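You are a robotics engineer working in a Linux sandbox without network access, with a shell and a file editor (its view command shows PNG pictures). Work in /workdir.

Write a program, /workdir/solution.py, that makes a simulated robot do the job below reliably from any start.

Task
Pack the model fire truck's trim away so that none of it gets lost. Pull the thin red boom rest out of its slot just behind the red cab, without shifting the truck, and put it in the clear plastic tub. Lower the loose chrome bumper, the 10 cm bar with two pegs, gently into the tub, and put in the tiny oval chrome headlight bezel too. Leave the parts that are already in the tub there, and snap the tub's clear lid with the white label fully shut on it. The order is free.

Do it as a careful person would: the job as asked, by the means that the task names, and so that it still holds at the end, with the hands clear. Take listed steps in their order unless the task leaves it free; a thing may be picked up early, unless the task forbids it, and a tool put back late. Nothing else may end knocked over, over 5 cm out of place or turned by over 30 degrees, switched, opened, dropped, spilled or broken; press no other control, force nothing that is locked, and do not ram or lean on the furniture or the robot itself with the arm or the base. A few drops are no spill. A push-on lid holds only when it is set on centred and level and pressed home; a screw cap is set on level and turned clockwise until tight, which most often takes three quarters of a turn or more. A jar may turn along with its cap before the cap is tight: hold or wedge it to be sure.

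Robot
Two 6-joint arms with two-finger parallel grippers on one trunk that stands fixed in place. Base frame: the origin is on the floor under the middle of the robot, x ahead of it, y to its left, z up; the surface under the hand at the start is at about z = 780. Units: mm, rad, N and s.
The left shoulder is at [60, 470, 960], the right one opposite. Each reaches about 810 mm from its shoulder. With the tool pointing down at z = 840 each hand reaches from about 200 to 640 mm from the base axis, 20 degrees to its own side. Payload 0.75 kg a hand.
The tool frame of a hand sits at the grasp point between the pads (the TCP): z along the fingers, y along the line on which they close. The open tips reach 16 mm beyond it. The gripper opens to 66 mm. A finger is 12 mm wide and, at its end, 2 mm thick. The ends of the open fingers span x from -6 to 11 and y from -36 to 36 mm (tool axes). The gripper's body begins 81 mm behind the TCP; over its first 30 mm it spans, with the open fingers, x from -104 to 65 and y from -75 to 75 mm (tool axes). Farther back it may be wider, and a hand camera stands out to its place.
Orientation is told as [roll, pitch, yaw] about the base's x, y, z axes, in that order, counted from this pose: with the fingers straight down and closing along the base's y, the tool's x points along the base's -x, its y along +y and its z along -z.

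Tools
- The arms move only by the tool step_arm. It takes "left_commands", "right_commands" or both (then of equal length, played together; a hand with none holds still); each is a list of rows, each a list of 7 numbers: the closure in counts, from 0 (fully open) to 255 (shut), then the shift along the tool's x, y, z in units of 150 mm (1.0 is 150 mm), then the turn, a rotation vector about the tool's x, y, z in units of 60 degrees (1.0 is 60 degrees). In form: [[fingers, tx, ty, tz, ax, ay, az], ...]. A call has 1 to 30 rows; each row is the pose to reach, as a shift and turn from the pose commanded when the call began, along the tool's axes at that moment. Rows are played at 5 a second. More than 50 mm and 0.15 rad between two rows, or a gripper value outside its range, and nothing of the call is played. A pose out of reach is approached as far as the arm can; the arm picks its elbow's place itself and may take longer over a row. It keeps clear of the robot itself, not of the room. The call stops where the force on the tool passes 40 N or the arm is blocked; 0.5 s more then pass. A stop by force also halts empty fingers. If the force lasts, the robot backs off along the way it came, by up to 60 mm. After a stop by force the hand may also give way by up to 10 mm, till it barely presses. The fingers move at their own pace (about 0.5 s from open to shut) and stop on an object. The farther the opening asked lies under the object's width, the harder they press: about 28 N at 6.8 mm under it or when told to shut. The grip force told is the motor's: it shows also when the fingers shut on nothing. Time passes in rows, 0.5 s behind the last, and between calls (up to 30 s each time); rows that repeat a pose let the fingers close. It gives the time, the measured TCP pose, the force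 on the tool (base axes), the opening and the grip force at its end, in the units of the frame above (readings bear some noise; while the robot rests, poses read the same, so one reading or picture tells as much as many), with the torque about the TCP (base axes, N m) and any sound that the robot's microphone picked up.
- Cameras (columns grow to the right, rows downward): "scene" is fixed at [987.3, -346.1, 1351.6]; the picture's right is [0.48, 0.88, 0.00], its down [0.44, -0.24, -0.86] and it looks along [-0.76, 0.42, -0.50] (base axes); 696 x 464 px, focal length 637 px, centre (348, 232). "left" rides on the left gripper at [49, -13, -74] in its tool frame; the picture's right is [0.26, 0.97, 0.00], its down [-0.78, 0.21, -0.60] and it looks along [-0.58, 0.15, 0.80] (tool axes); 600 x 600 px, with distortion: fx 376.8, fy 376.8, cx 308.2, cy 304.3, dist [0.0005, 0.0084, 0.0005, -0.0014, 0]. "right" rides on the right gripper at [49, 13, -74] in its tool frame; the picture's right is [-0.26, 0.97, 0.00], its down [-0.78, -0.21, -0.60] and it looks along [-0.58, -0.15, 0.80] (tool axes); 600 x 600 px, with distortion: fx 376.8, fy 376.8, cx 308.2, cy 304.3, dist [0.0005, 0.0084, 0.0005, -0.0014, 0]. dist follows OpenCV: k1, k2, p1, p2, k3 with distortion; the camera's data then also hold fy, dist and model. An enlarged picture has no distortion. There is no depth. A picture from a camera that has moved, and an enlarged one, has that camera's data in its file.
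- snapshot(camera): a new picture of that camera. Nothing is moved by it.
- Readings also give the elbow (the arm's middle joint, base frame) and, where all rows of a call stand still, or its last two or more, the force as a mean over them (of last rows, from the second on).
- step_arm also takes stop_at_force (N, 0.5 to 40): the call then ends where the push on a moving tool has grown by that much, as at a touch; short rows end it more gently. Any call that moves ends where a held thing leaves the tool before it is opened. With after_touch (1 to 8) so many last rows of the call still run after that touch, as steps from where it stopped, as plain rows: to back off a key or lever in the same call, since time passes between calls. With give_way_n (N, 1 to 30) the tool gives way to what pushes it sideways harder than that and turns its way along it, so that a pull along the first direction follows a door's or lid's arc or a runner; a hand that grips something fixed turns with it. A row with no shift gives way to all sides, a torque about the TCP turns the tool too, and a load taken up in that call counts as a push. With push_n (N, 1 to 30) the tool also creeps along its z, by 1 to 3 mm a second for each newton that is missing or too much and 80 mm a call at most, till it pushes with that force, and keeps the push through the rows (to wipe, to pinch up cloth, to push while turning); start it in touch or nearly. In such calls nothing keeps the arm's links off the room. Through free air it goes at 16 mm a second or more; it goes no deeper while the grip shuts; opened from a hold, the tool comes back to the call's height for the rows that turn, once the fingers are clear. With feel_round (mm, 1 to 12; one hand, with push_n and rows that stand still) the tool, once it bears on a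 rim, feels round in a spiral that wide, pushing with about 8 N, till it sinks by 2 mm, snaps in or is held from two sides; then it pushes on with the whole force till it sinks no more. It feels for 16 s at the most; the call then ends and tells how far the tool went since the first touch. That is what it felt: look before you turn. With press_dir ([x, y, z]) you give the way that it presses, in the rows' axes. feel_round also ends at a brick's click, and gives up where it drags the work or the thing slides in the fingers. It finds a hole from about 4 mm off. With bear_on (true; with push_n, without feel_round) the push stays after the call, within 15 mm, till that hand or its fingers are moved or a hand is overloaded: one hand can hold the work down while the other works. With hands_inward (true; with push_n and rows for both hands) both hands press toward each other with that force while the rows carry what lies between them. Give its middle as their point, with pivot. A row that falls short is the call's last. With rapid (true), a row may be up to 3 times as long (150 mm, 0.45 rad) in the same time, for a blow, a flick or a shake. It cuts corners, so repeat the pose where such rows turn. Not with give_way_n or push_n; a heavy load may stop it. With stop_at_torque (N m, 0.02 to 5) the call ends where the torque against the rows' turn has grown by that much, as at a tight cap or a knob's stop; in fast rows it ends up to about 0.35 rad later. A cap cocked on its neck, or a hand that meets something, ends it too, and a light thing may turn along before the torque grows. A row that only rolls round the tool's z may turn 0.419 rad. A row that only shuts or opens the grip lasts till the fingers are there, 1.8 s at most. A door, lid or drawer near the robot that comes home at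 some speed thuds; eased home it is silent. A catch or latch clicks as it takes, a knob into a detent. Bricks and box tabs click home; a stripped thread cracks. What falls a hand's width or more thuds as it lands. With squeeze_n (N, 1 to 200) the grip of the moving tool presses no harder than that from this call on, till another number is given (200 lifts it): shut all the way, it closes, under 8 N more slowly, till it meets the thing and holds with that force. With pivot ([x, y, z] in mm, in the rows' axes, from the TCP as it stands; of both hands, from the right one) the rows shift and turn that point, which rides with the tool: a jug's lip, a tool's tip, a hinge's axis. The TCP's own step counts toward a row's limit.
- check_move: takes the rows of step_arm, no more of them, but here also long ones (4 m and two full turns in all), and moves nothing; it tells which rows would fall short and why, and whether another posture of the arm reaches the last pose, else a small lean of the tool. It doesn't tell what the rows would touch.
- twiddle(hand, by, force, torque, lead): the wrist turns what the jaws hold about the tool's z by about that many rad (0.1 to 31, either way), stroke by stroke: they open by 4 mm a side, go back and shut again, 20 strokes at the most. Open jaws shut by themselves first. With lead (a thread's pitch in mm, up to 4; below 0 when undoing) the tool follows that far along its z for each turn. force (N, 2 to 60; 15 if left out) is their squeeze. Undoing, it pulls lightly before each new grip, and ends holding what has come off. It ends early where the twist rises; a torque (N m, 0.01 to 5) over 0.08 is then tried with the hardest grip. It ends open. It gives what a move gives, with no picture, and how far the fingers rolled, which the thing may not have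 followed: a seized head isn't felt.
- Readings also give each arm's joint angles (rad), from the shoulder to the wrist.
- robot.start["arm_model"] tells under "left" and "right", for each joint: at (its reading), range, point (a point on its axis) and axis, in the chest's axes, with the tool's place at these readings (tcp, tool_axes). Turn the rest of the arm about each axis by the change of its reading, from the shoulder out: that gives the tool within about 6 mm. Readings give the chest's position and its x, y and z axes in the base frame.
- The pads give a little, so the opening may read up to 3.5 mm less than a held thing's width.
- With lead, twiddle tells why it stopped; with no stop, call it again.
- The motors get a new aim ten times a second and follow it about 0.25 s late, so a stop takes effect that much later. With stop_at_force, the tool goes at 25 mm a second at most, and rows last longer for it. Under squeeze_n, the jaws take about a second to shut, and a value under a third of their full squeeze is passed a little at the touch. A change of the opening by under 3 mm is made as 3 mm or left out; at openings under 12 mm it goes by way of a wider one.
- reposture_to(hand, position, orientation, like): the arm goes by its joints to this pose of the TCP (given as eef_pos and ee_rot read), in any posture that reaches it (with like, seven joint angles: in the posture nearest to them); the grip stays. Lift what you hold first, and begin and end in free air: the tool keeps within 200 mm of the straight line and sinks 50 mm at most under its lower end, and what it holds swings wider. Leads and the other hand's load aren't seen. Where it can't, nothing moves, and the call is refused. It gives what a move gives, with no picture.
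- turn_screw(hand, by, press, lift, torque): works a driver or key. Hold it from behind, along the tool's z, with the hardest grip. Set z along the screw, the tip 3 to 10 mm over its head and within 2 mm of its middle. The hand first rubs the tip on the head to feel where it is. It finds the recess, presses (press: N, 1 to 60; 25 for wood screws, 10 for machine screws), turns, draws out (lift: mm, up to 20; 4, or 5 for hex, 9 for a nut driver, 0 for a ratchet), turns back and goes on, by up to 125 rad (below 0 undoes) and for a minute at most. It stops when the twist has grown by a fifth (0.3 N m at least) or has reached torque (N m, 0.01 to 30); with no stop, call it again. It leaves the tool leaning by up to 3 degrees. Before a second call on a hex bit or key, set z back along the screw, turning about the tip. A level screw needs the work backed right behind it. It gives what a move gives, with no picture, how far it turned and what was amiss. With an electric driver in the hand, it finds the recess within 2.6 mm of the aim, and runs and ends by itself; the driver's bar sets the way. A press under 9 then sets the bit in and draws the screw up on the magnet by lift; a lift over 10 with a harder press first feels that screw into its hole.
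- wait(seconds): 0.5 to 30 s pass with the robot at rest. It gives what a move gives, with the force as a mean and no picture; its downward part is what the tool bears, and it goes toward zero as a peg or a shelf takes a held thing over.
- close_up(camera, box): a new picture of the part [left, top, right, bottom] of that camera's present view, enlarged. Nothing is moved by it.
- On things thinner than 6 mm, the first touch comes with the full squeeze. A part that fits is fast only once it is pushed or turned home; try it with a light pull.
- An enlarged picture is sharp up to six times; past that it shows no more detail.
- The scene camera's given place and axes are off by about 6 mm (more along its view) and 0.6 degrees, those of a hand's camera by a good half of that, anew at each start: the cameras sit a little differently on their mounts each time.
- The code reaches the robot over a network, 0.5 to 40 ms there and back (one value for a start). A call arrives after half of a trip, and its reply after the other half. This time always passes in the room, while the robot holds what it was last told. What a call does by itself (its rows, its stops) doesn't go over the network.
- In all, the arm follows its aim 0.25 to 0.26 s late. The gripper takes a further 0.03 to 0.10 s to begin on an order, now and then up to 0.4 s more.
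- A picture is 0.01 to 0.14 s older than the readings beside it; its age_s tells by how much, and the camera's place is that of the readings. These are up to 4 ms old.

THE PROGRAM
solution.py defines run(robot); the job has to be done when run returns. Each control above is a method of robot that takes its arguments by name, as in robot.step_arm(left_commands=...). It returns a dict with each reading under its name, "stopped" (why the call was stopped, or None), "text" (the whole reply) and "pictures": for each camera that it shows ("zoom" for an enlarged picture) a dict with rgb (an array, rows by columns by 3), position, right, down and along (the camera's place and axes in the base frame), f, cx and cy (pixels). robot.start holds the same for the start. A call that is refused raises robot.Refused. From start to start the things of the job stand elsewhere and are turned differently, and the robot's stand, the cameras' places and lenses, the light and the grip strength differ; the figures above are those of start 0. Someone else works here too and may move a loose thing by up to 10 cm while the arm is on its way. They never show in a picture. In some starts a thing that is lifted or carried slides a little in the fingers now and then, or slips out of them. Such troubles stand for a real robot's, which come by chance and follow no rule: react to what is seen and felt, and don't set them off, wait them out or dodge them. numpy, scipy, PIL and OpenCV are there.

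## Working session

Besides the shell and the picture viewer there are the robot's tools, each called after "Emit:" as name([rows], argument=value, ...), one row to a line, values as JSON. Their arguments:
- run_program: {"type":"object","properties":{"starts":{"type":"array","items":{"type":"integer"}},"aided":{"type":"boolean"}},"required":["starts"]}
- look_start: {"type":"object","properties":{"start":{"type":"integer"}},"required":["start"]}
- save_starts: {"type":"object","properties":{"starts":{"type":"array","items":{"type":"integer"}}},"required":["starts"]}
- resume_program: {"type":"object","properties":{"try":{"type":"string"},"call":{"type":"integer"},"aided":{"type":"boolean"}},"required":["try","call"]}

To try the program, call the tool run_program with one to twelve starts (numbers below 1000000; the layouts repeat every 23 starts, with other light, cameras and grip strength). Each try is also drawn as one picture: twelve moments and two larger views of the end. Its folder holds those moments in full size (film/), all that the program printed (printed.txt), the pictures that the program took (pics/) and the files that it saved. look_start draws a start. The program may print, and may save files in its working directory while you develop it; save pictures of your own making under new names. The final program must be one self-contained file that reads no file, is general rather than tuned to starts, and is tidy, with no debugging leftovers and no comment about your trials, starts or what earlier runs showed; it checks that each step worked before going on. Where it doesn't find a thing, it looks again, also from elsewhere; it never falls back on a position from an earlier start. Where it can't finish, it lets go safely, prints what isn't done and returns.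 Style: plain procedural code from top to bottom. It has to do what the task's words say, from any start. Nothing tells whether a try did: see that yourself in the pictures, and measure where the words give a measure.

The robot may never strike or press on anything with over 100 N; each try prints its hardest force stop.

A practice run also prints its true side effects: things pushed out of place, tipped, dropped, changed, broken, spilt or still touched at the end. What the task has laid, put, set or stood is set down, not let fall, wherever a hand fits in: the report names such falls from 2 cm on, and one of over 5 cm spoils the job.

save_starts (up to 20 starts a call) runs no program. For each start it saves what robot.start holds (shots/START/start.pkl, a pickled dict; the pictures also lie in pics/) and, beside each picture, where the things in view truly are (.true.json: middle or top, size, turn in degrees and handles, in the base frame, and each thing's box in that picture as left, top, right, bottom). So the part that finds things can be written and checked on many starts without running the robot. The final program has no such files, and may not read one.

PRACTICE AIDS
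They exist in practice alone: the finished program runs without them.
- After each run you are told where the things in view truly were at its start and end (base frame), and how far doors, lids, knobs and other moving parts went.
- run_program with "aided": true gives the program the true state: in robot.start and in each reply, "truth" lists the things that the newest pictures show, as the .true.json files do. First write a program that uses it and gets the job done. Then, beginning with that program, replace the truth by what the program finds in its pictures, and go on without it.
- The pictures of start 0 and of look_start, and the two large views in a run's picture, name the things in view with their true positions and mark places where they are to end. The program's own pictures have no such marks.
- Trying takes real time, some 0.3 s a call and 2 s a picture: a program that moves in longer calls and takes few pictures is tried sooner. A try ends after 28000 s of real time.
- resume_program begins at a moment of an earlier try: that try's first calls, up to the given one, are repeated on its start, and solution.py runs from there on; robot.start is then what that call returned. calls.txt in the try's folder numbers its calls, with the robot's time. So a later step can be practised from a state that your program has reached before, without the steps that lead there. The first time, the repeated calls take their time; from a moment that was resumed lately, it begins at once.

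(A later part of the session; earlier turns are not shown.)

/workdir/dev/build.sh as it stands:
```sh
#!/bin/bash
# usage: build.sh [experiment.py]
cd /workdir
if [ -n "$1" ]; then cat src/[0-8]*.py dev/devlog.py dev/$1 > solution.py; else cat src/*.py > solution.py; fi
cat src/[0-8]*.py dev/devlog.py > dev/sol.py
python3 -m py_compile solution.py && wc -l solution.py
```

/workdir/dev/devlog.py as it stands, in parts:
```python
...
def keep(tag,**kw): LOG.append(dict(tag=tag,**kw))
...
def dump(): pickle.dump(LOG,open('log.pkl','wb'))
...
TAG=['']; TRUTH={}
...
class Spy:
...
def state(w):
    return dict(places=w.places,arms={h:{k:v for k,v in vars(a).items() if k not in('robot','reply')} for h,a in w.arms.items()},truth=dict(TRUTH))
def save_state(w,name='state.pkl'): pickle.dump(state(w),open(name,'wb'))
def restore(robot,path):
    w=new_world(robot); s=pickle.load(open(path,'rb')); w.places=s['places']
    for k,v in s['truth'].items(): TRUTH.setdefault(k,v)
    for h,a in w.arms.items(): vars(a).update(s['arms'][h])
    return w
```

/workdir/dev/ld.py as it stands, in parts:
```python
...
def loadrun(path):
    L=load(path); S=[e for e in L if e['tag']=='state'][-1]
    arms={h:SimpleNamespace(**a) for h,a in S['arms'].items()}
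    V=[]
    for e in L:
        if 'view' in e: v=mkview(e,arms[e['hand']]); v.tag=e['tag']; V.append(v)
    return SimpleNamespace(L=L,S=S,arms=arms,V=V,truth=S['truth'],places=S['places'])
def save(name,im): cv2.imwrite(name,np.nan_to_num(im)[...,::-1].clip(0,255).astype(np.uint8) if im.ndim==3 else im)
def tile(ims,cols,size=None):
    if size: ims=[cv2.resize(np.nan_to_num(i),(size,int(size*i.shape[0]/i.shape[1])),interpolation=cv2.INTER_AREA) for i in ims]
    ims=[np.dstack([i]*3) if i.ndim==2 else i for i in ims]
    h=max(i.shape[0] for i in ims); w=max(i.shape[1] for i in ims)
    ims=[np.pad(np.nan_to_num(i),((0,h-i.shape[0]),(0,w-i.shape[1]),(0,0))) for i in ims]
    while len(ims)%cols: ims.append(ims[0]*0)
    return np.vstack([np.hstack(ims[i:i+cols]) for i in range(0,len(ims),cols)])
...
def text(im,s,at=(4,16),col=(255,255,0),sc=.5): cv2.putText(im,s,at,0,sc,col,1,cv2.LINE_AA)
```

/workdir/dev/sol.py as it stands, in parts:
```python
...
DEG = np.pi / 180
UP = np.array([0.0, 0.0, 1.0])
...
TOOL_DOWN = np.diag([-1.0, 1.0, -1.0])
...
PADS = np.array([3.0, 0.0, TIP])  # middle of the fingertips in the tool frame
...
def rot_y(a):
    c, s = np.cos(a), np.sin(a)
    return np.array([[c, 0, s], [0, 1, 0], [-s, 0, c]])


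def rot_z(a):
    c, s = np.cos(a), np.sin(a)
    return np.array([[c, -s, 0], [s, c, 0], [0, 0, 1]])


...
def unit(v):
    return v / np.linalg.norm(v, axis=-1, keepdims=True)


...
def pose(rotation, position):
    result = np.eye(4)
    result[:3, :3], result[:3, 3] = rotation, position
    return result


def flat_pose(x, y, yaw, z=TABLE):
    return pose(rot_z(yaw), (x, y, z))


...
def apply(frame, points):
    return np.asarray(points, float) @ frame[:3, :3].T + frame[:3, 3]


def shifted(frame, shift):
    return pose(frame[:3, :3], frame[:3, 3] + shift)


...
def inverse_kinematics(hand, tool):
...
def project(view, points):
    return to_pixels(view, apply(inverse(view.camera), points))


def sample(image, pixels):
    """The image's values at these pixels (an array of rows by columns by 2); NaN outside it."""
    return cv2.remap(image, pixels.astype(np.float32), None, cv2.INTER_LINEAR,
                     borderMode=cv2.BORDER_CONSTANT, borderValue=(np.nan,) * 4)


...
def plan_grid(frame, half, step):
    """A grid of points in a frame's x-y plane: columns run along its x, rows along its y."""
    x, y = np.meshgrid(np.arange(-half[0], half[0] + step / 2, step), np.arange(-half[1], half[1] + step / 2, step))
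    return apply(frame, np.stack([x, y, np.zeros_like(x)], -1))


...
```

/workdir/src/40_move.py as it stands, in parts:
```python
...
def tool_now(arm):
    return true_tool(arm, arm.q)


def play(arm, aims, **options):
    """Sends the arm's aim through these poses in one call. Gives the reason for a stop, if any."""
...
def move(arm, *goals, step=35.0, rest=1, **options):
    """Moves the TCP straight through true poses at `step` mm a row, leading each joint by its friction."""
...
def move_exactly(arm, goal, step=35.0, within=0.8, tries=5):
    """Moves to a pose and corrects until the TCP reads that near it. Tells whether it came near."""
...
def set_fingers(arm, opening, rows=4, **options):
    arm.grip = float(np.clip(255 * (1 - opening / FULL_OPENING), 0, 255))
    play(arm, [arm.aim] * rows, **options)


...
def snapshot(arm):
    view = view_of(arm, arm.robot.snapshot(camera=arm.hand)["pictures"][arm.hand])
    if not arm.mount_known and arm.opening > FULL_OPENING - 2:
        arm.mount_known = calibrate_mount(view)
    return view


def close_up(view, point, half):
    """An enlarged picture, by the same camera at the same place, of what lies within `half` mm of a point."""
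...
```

View /workdir/dev/m1.png

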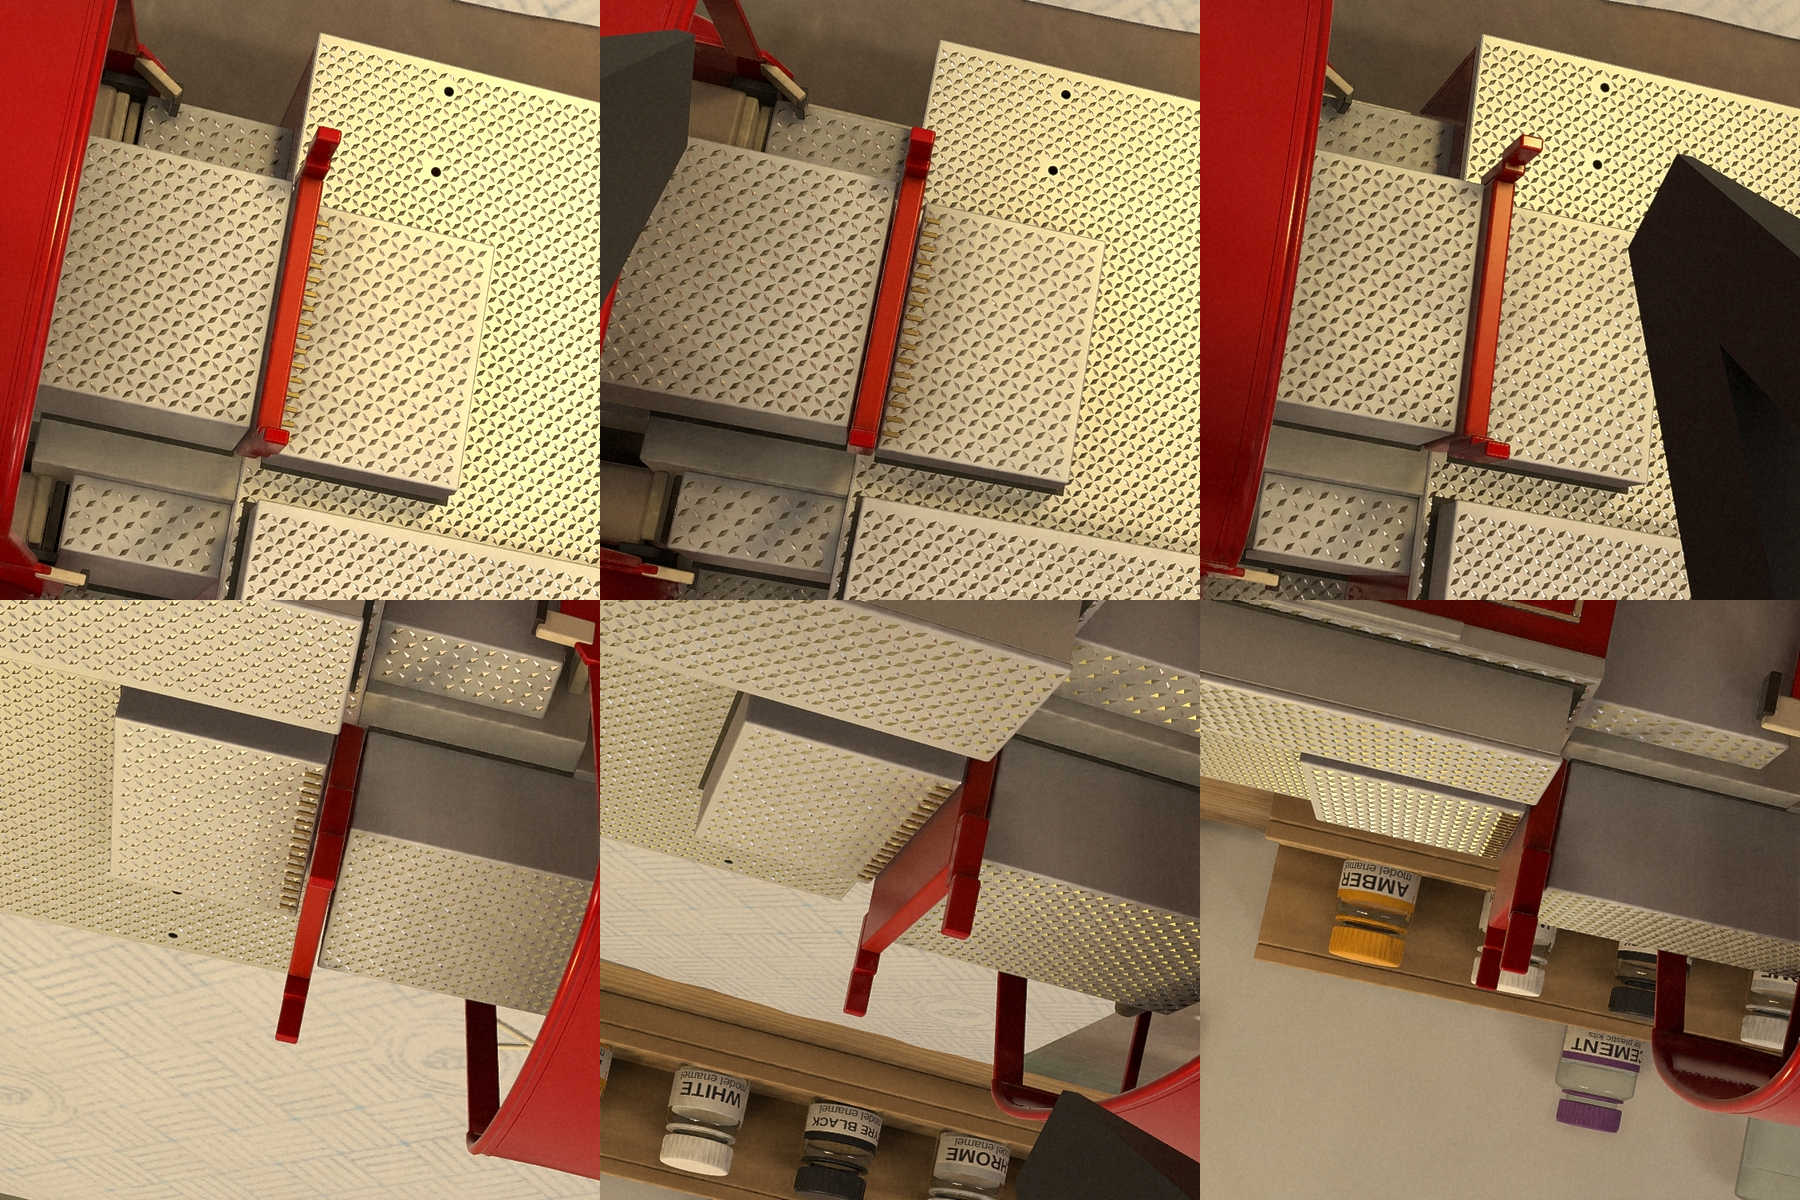

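View /workdir/dev/m2.png

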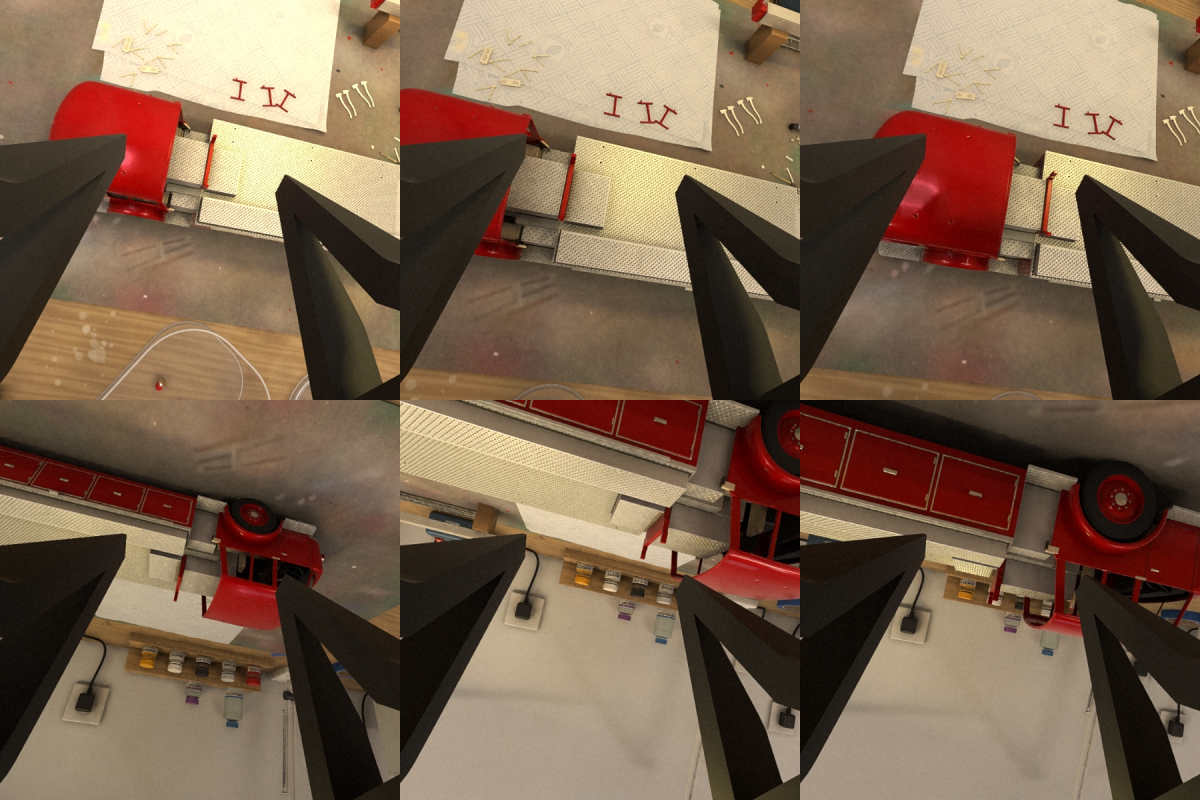

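```bash
cd /workdir/dev; cat >> ld.py <<'EOF'
def ray(v,px):
    d=np.r_[(np.array(px,float)-v.centre)/v.focal,1]; return v.camera[:3,3],unit(v.camera[:3,:3]@d)
def tri(obs):
    A=np.zeros((3,3)); b=np.zeros(3)
    for v,px in obs:
        o,d=ray(v,px); M=np.eye(3)-np.outer(d,d); A+=M; b+=M@o
    p=np.linalg.solve(A,b); return p,np.array([np.linalg.norm(np.cross(p-ray(v,px)[0],ray(v,px)[1])) for v,px in obs])
EOF
cat > t11.py <<'EOF'
from ld import *
R=loadrun('010_start0'); Z=[v for v in R.V if v.tag=='zoom']
P={'far horn':{0:(327,134),1:(323,134),2:(328,143),3:(286,441),4:(255,413),5:(286,387)},
'near horn':{0:(277,436),1:(263,439),2:(299,450),4:(355,335),5:(313,372)},
'eng far':{0:(291,184),1:(295,184),2:(281,184),3:(322,366)},
'eng near':{0:(249,425),1:(247,431),2:(258,432),3:(350,228)},
'low far':{0:(494,248),1:(505,240),3:(112,273),4:(95,233)},
'low near':{0:(453,492),1:(464,481),2:(445,483),3:(117,102),4:(142,103),5:(100,163)},
'side box front inner':{0:(249,501),1:(260,497),2:(255,497),3:(338,134),4:(392,161),5:(333,205)},
'roof far rear':{3:(470,553),4:(400,513),5:(462,468)},
}
for k,o in P.items(): print(k,*tri([(Z[i],p) for i,p in o.items()]))
f=tri([(Z[i],p) for i,p in P['far horn'].items()])[0]; n=tri([(Z[i],p) for i,p in P['near horn'].items()])[0]
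x=unit((f-n)*(1,1,0)); m=(f+n)/2
ims=[]
for i,off in((4,-1.5),(2,1.5)):
    F=pose(np.c_[x,-UP,np.cross(x,-UP)],(*(m[:2]+off*np.cross(UP,x)[:2]),853))
    im=np.nan_to_num(sample(Z[i].rgb.astype(np.float32),project(Z[i],plan_grid(F,(30,20),.075)))).astype(np.uint8)
    for k in range(-30,31,5): cv2.line(im,(int((k+30)/.075),0),(int((k+30)/.075),8),(0,0,255)); text(im,str(k),(int((k+30)/.075),22),(0,0,255),.4)
    for k in range(835,873,5): y=int((873-k)/.075); cv2.line(im,(0,y),(800,y),(0,0,255)); text(im,str(k),(0,y-2),(0,0,255),.4)
    ims.append(im)
save('m1.png',tile(ims,2))
EOF
python3 t11.py
```

```text
far horn [652.84  54.23 868.74] [0.26 0.75 0.63 0.55 0.08 0.15]
near horn [612.54  53.06 868.96] [0.25 0.58 0.37 0.15 0.2 ]
eng far [649.72  56.55 857.66] [0.53 0.6  0.13 0.94]
eng near [615.38  55.37 857.98] [0.27 0.36 0.21 0.64]
low far [651.74  25.04 849.28] [0.67 0.66 0.77 0.15]
low near [615.25  24.17 848.72] [0.17 0.83 0.16 1.12 0.91 1.35]
side box front inner [607.76  51.78 850.12] [0.74 0.46 0.1  0.23 0.09 0.61]
roof far rear [664.5   84.85 874.78] [0.37 0.67 0.66]
```

View /workdir/dev/m1.png

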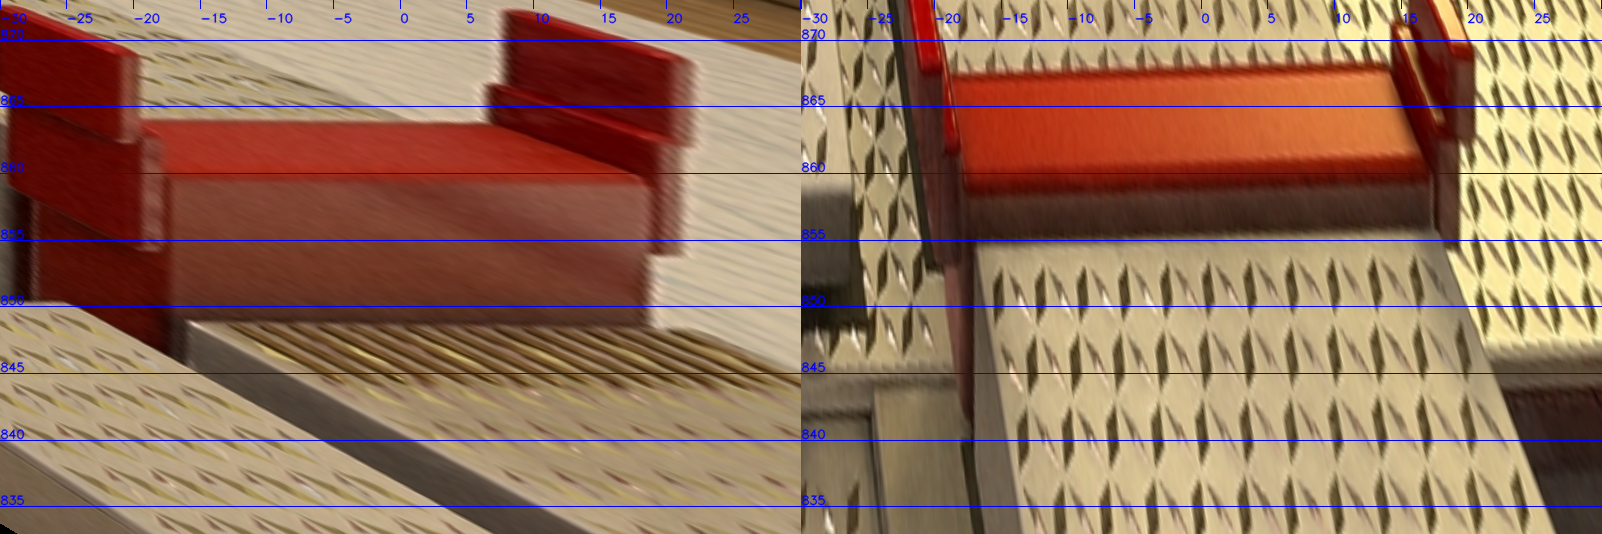

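```bash
cd /workdir; cat >> dev/devlog.py <<'EOF'
def scene_zoom(robot,P,half):
    p=robot.start['pictures'].get('scene') or SCENE[0]
    d=np.array(P)-p['position']; z=d@np.array(p['along']); u=p['cx']+p['f']*(d@np.array(p['right']))/z; v=p['cy']+p['f']*(d@np.array(p['down']))/z
    s=half*p['f']/z; u=np.clip(u,s*1.5,696-s*1.5); v=np.clip(v,s,464-s)
    keep('scene',rgb=robot.close_up(camera='scene',box=[int(u-s*1.5),int(v-s),int(u+s*1.5),int(v+s)])['pictures']['zoom']['rgb'])
SCENE=[dict(position=np.array([987.3,-346.1,1351.6]),right=[0.48,0.88,0],down=[.44,-.24,-.86],along=[-.76,.42,-.5],f=637,cx=348,cy=232)]
def show(*names):
    for n in names: t=TRUTH.get(n); print('     truth',n,t and (t['centre'],t['yaw'],t['tilt'],t['foot_top_z']))
def rd(arm,s=''): print(s,'tip',apply(tool_now(arm),PADS),'F',arm.force,'open',arm.opening,'grip',arm.reply[arm.hand+'_grasp_force'])
EOF
cat > dev/exp_b.py <<'EOF'
def run(robot):
    robot=Spy(robot); robot.start.setdefault('pictures',{}); w=restore(robot,'/workdir/runs/009_start0/state.pkl'); arm=w.arms['left']
    try:
        F=flat_pose(632.7,53.65,1.66*DEG,868.85)
        R=F[:3,:3]@rot_y(-47*DEG)@TOOL_DOWN@rot_z(np.pi); g=pose(R,apply(F,(-15,0,-5))-R@PADS)
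        move(arm,shifted(g,(-10,0,60))); set_fingers(arm,14)
        move_exactly(arm,shifted(g,(0,0,15)),step=15); rd(arm,'above')
        TAG[0]='wide'; v=snapshot(arm); TAG[0]='zoom'; close_up(v,F[:3,3],30)
        move_exactly(arm,g,step=6); rd(arm,'at'); print(apply(g,PADS))
        TAG[0]='wide'; v=snapshot(arm); TAG[0]='zoom'; close_up(v,F[:3,3],30); scene_zoom(robot,F[:3,3],45)
        set_fingers(arm,0,rows=6); rd(arm,'shut'); scene_zoom(robot,F[:3,3],45); show('boom rest','model fire truck')
        for h in(4,8,14,22,35):
            move(arm,shifted(g,(0,0,h)),step=2); rd(arm,h); scene_zoom(robot,F[:3,3],45); show('boom rest','model fire truck')
        TAG[0]='wide'; v=snapshot(arm); TAG[0]='zoom'; close_up(v,F[:3,3]+(0,0,30),30)
        save_state(w)
    finally:
        keep('state',**state(w)); dump()
EOF
dev/build.sh exp_b.py
```

```text
789 solution.py
```

Emit:
resume_program(try="009_start0", call=40, aided=true)

```text
start 0: the program ran to its end; ended at 119 s after 32 calls; force stops 0; side effects: boom rest is still touched; picture: runs/011_start0/film.png
truly, at the start (base frame, mm): boom rest middle [638.0, 53.0, 854.0], turned -89.0 degrees; parts tub middle [414.0, 41.0, 805.0], turned -124.0 degrees; chrome bumper middle [376.0, 179.0, 792.0], turned -89.0 degrees; headlight bezel middle [433.0, 264.0, 782.0], turned -26.0 degrees; roof beacon middle [419.0, 23.0, 786.0], turned -128.0 degrees; tub lid middle [380.0, -150.0, 783.0], turned -90.0 degrees; model extinguisher middle [376.0, 61.0, 785.0], turned -118.0 degrees; roof beacon middle [439.0, 48.0, 786.0], turned -128.0 degrees; model extinguisher middle [389.0, 78.0, 785.0], turned -128.0 degrees; model fire truck middle [640.0, -49.0, 824.0], turned -89.0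 degrees; rear left wheel middle [608.0, -175.0, 804.0], turned to -0.0 degrees (shut 0.0, open 360.0); front left wheel middle [595.0, 104.0, 804.0], turned to -0.0 degrees (shut 0.0, open 360.0); truck cab middle [637.0, 128.0, 841.0], turned -89.0 degrees; front right wheel middle [679.0, 106.0, 804.0], turned to -0.0 degrees (shut 0.0, open 360.0)
truly, at the end (base frame, mm): boom rest middle [638.0, 51.0, 892.0], turned -89.0 degrees; parts tub middle [414.0, 41.0, 805.0], turned -124.0 degrees; headlight bezel middle [433.0, 264.0, 782.0], turned -26.0 degrees; truck cab middle [637.0, 128.0, 841.0], turned -89.0 degrees; model fire truck middle [640.0, -49.0, 824.0], turned -89.0 degrees; front right wheel middle [679.0, 106.0, 804.0], turned to -0.0 degrees (shut 0.0, open 360.0); ladder bracket middle [760.0, 26.0, 785.0], turned 129.0 degrees; mirror stay middle [737.0, 150.0, 784.0], turned -90.0 degrees; mirror head middle [752.0, 130.0, 785.0], turned -90.0 degrees; ladder bracket middle [762.0, -11.0, 785.0], turned -98.0 degrees; roof beacon middle [439.0, 48.0, 786.0], turned -128.0 degrees; mirror strut middle [763.0, 130.0, 785.0], turned -90.0 degrees; mirror stay middle [767.0, 116.0, 785.0], turned -90.0 degrees; ladder bracket middle [764.0, -34.0, 785.0], turned 63.0 degrees; mirror stay middle [770.0, 146.0, 785.0], turned -90.0 degrees; mirror stay middle [789.0, 109.0, 785.0], turned -90.0 degrees
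truly, parts that move: rear left wheel turns from 0 (shut) to 360 (open) degrees: -0 at the start, -0 to -0 on the way, -0 at the end; front left wheel turns from 0 (shut) to 360 (open) degrees: -0 at the start, -0 to -0 on the way, -0 at the end; front right wheel turns from 0 (shut) to 360 (open) degrees: -0 at the start, -0 to -0 on the way, -0 at the end; clothes peg leg turns from 0 (shut) to 14 (open) degrees: -0 at the start, -0 to -0 on the way, -0 at the end; clothes peg leg turns from 0 (shut) to 14 (open) degrees: -0 at the start, -0 to -0 on the way, -0 at the end; clothes peg leg turns from 0 (shut) to 14 (open) degrees: -0 at the start, -0 to -0 on the way, -0 at the end
above tip [617.8  54.1 877.7] F [-1.3  0.9 -7.3] open 13.6 grip 0.1
at tip [616.9  54.  859.6] F [ 13.5 -16.3  -5.9] open 13.6 grip 0.1
[617.7  53.2 863.9]
shut tip [616.6  53.8 859.8] F [ 13.1 -16.4  -0.1] open 2.5 grip 27.6
     truth boom rest ([638.0, 54.0, 855.0], -89.0, 0, [841.0, 868.0])
     truth model fire truck ([640.0, -49.0, 824.0], -89.0, 0, [790.0, 857.0])
4 tip [618.2  53.8 867. ] F [-2.5  4.  -8.3] open 2.5 grip 27.9
     truth boom rest ([640.0, 53.0, 862.0], -89.0, 0, [849.0, 876.0])
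     truth model fire truck ([640.0, -49.0, 824.0], -89.0, 0, [790.0, 857.0])
8 tip [618.9  53.6 872.4] F [-2.5  4.7 -7.5] open 2.5 grip 27.8
     truth boom rest ([640.0, 53.0, 868.0], -89.0, 0, [854.0, 881.0])
     truth model fire truck ([640.0, -49.0, 824.0], -89.0, 0, [790.0, 857.0])
14 tip [617.4  53.7 876.2] F [ 0.   1.4 -7.8] open 2.5 grip 28.2
     truth boom rest ([639.0, 54.0, 871.0], -88.0, 1, [858.0, 885.0])
     truth model fire truck ([640.0, -49.0, 824.0], -89.0, 0, [790.0, 857.0])
22 tip [619.   52.6 891.2] F [ 23.7 -26.2  -2.1] open 2.5 grip 28.2
     truth boom rest ([640.0, 52.0, 886.0], -88.0, 0, [873.0, 900.0])
     truth model fire truck ([640.0, -49.0, 824.0], -89.0, 0, [790.0, 857.0])
35 tip [616.8  51.7 896.7] F [ 13.3 -15.3  -5.5] open 2.5 grip 27.9
     truth boom rest ([638.0, 51.0, 892.0], -89.0, 0, [878.0, 905.0])
     truth model fire truck ([640.0, -49.0, 824.0], -89.0, 0, [790.0, 857.0])
```

```bash
cd /workdir/dev; cat exp_fr.py t7.py; python3 -c "
from ld import *
R=loadrun('011_start0'); save('m1.png',tile([e['rgb'] for e in R.L if e['tag']=='scene'][:6],3,500)); save('m2.png',tile([v.rgb for v in R.V],3,500))"
```

```text
def run(robot):
    arm=new_arm(robot,'right')
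    move(arm,pose(TOOL_DOWN,(380,-170,900)))
    q0=inverse_kinematics('right',arm.aim); sc=np.array([1,3,-2,1.5,1.5,1.5])*2e-3
    def rec(tag): keep(tag,aim=inverse_kinematics('right',arm.aim)-q0,q=arm.q-q0,F=arm.force,j=np.delete(arm.reply['right_joint angles'],2)-q0,t=arm.reply['time_s'])
    for k in list(range(0,12))+list(range(12,-12,-1))+list(range(-12,1)):
        play(arm,[forward_kinematics('right',q0+sc*k)]); rec('step')
    for k in range(4):
        play(arm,[arm.aim]*(1+k*3)); rec('hold')
    cur=0
    for k,n in [(12,12),(-12,24),(12,6),(-12,6),(12,3),(-12,3),(0,12)]:
        play(arm,[forward_kinematics('right',q0+sc*x) for x in np.linspace(cur,k,n+1)[1:]]); rec(f'ramp{n}'); cur=k
        play(arm,[arm.aim]*3); rec('hold')
    dump()
from ld import *
D=pickle.load(open('cal.pkl','rb'))
def errs(ds,model,z):
    o=[]
    for d in ds:
        true=d['obj']@inverse(d['seen'])@inverse(d['mount'])
        o.append(difference(true,model(d,z))*np.r_[[1/DEG]*3,1,1,1])
    return np.array(o)
def m0(d,z): return forward_kinematics(d['h'],d['qr'])
def m1(d,z): return forward_kinematics(d['h'],d['qr']+z[:6]*DEG)
def m2(d,z): return forward_kinematics(d['h'],d['qr']+z[:6]*DEG)@pose(rot_of(z[6:9]*DEG),z[9:12])
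def m3(d,z): return nudged(m2(d,z),np.r_[z[12:15]*DEG,z[15:18]])
def m4(d,z): return forward_kinematics(d['h'],d['qr']+z[:6]*DEG+z[6:12]*DEG*d['way'])
for name,m,n in [('offs+tool+base',m3,18)]:
  print(name)
  for s in [5,18,4,28]:
    for h in ['left','right']:
        ds=[d for d in D if d['s']==s and d['h']==h and d['sup'].min()>.55]
        z=least_squares(lambda z:np.r_[(errs(ds,m,z)/[.3,.3,.3,1,1,1]).ravel(),z*.1],np.zeros(n),loss='soft_l1').x
        e=errs(ds,m,z); print('  ',s,h,len(ds),'rms',np.sqrt((e**2).mean(0)),z if n>1 else e.mean(0))
```

View /workdir/dev/m1.png

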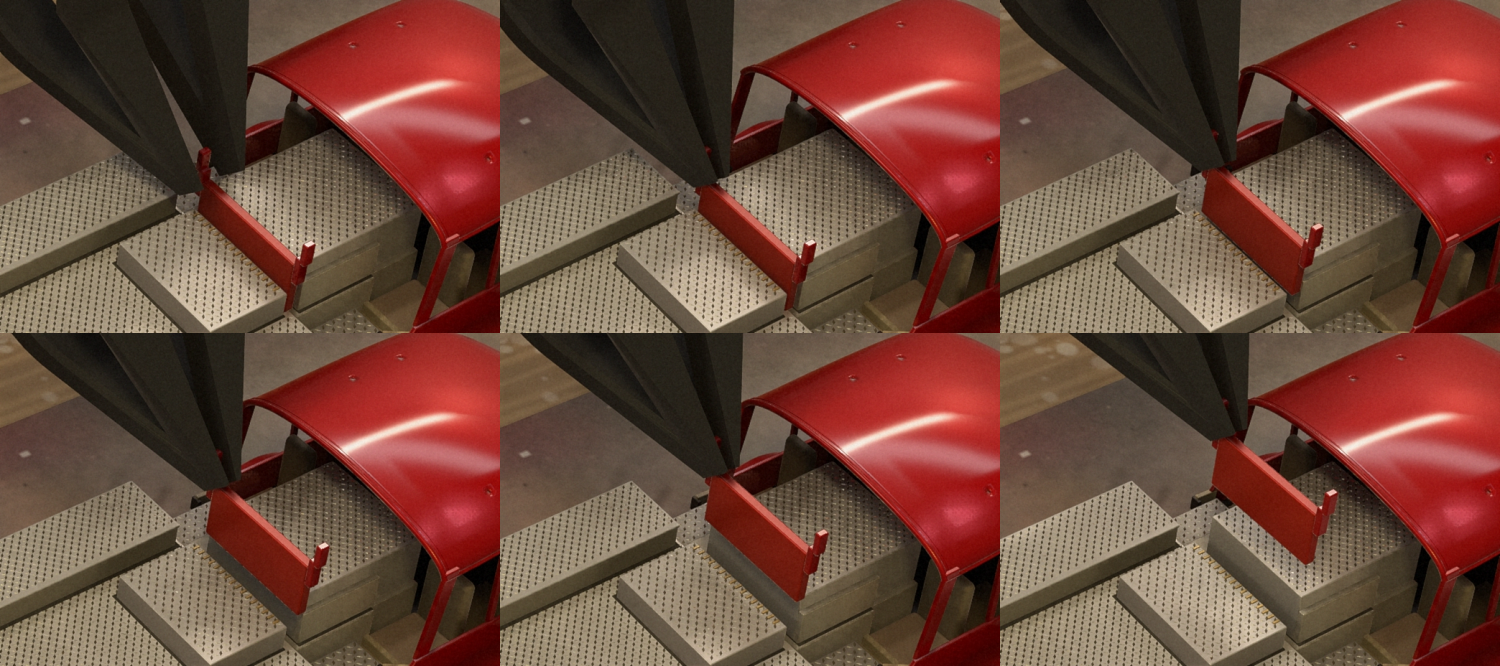

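View /workdir/dev/m2.png

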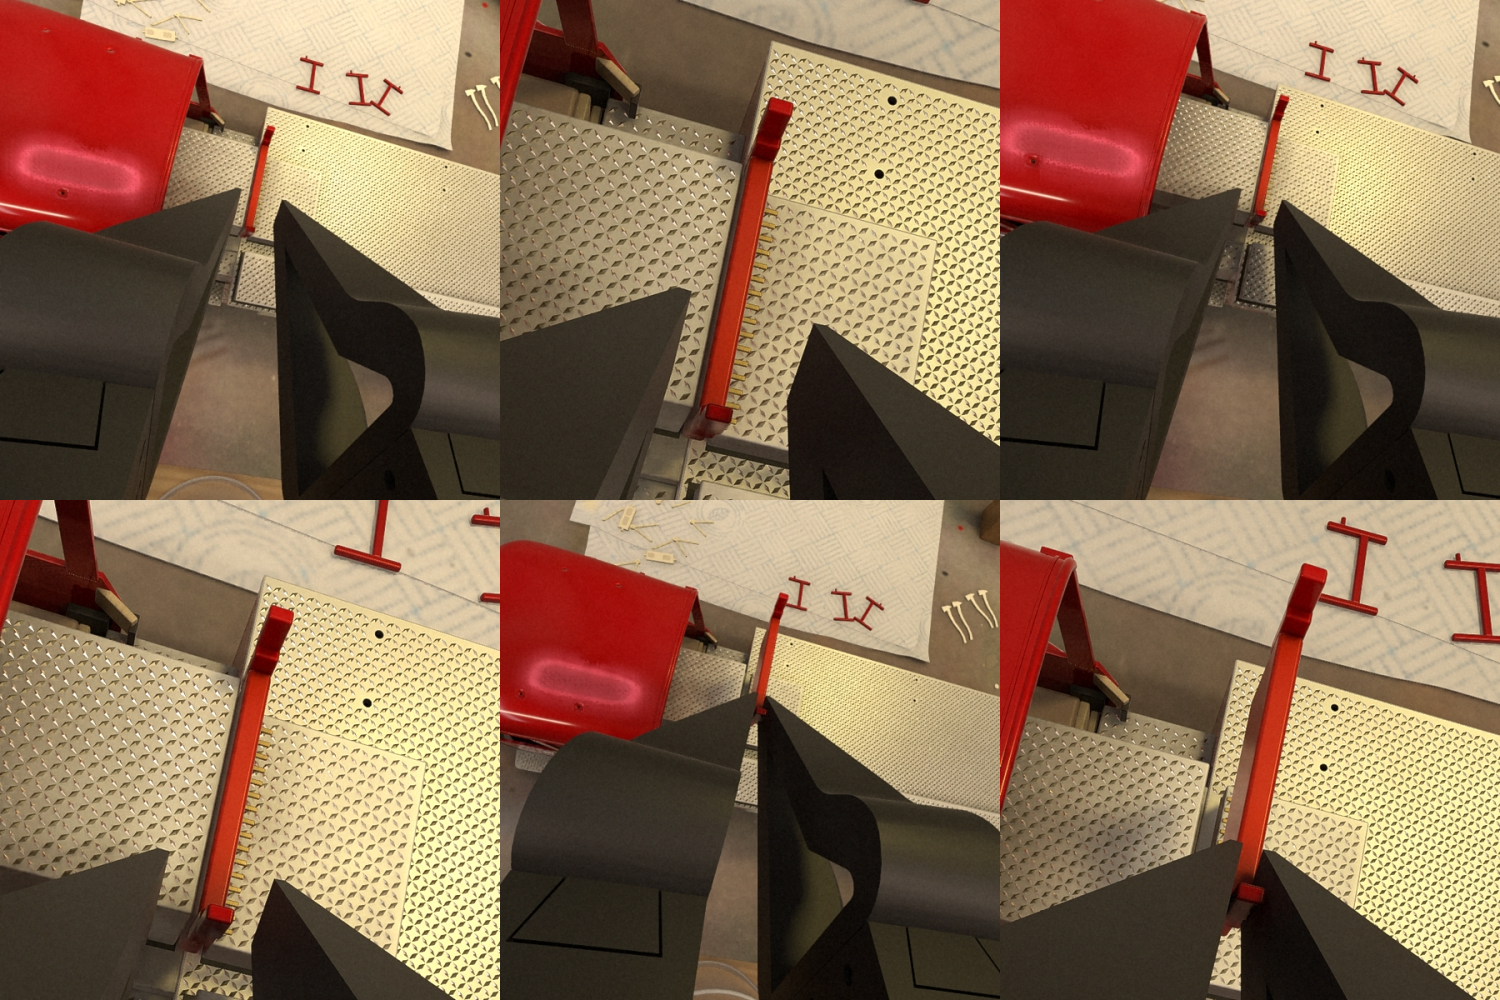

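```bash
cd /workdir; cat > dev/exp_c.py <<'EOF'
def run(robot):
    robot=Spy(robot); w=restore(robot,'/workdir/runs/009_start0/state.pkl'); arm=w.arms['left']
    def rec(tag):
        r=arm.reply; keep(tag,aim=inverse_kinematics('left',arm.aim),q=arm.q.copy(),F=np.array(r.get('left_mean force',arm.force)),M=np.array(r['left_moment']),t=r['time_s'],A=arm.aim.copy())
    try:
        R=rot_y(-47*DEG)@TOOL_DOWN@rot_z(np.pi); g=pose(R,(575,53,975))
        move(arm,shifted(g,(-20,0,20))); move(arm,g,step=10,rest=3); rec('start')
        for k in range(3): play(arm,[arm.aim]*3); rec('hold')
        for k in range(12): play(arm,[shifted(arm.aim,(2,0,-2))]*3); rec('diag')
        for k in range(3): play(arm,[arm.aim]*3); rec('hold')
        for k in range(12): play(arm,[shifted(arm.aim,(0,0,-2))]*3); rec('down')
        for k in range(8): play(arm,[shifted(arm.aim,(0,0,-.2))]*3); rec('tiny')
        for k in range(16): play(arm,[shifted(arm.aim,(0,0,3))]*3); rec('up')
        for k in range(4): play(arm,[shifted(arm.aim,(0,0,-2*j)) for j in(1,2,3,4,5,6,6,6)]); rec('ramp')
        print(arm.reply['text'])
    finally:
        keep('state',**state(w)); dump()
EOF
dev/build.sh exp_c.py
```

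```text
789 solution.py
```

Emit:
resume_program(try="009_start0", call=40, aided=true)

```text
start 0: the program ran to its end; ended at 168 s after 61 calls; force stops 0; side effects: none; picture: runs/012_start0/film.png
truly, at the start (base frame, mm): boom rest middle [638.0, 53.0, 854.0], turned -89.0 degrees; parts tub middle [414.0, 41.0, 805.0], turned -124.0 degrees; chrome bumper middle [376.0, 179.0, 792.0], turned -89.0 degrees; headlight bezel middle [433.0, 264.0, 782.0], turned -26.0 degrees; roof beacon middle [419.0, 23.0, 786.0], turned -128.0 degrees; tub lid middle [380.0, -150.0, 783.0], turned -90.0 degrees; model extinguisher middle [376.0, 61.0, 785.0], turned -118.0 degrees; roof beacon middle [439.0, 48.0, 786.0], turned -128.0 degrees; model extinguisher middle [389.0, 78.0, 785.0], turned -128.0 degrees; model fire truck middle [640.0, -49.0, 824.0], turned -89.0 degrees; rear left wheel middle [608.0, -175.0, 804.0], turned to -0.0 degrees (shut 0.0, open 360.0); front left wheel middle [595.0, 104.0, 804.0], turned to -0.0 degrees (shut 0.0, open 360.0); truck cab middle [637.0, 128.0, 841.0], turned -89.0 degrees; front right wheel middle [679.0, 106.0, 804.0], turned to -0.0 degrees (shut 0.0, open 360.0)
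truly, at the end (base frame, mm): boom rest middle [638.0, 53.0, 854.0], turned -89.0 degrees; parts tub middle [414.0, 41.0, 805.0], turned -124.0 degrees; chrome bumper middle [376.0, 179.0, 792.0], turned -89.0 degrees; headlight bezel middle [433.0, 264.0, 782.0], turned -26.0 degrees; truck cab middle [637.0, 128.0, 841.0], turned -89.0 degrees; model fire truck middle [640.0, -49.0, 824.0], turned -89.0 degrees; front right wheel middle [679.0, 106.0, 804.0], turned to -0.0 degrees (shut 0.0, open 360.0); roof beacon middle [439.0, 48.0, 786.0], turned -128.0 degrees; roof beacon middle [419.0, 23.0, 786.0], turned -128.0 degrees; model extinguisher middle [389.0, 78.0, 785.0], turned -128.0 degrees; model extinguisher middle [376.0, 61.0, 785.0], turned -118.0 degrees; wax tin middle [555.0, -480.0, 787.0], turned -90.0 degrees; tub lid middle [380.0, -150.0, 783.0], turned -90.0 degrees; cement brush middle [545.0, -661.0, 783.0], turned -92.0 degrees; dusting brush middle [507.0, -684.0, 785.0], turned -89.0 degrees; wide paint brush middle [580.0, -662.0, 784.0], turned -86.0 degrees
truly, parts that move: rear left wheel turns from 0 (shut) to 360 (open) degrees: -0 at the start, -0 to -0 on the way, -0 at the end; front left wheel turns from 0 (shut) to 360 (open) degrees: -0 at the start, -0 to -0 on the way, -0 at the end; front right wheel turns from 0 (shut) to 360 (open) degrees: -0 at the start, -0 to -0 on the way, -0 at the end; clothes peg leg turns from 0 (shut) to 14 (open) degrees: -0 at the start, -0 to -0 on the way, -0 at the end; clothes peg leg turns from 0 (shut) to 14 (open) degrees: -0 at the start, -0 to -0 on the way, -0 at the end; clothes peg leg turns from 0 (shut) to 14 (open) degrees: -0 at the start, -0 to -0 on the way, -0 at the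 end
time_s: 168.4
left_eef_pos: [599.6, 41.0, 930.6]
left_ee_rot: [0.003, 0.855, 3.108]
left_wrist_force: [6.5, -8.1, 4.1]
left_mean force: [8.35, -9.19, 3.58]
left_moment: [0.19, 0.31, 0.27]
left_grip_width: 66.0
left_grasp_force: 0.2
left_joint angles: [0.827, 0.932, 0.0, 0.737, -0.731, 0.935, -2.065]
left_elbow: [247.1, 265.8, 1090.8]
right_eef_pos: [330.5, -462.7, 1028.3]
right_ee_rot: [0.135, -0.037, -0.009]
right_wrist_force: [1.4, -0.7, 0.4]
right_mean force: [1.41, -0.24, -0.22]
right_moment: [0.01, 0.02, 0.02]
right_grip_width: 66.0
right_grasp_force: 0.1
right_joint angles: [-0.073, -0.305, 0.0, 2.004, 0.138, 1.419, -0.087]
right_elbow: [25.9, -468.1, 1264.1]
left joints allow a turn about the tool's z of: [0.873, -5.061]
chest position: [0.0, -0.1, 960.1]
chest axes: [[1.0, 0.0, 0.0], [0.0, 1.0, 0.0], [0.0, 0.0, 1.0]]
```

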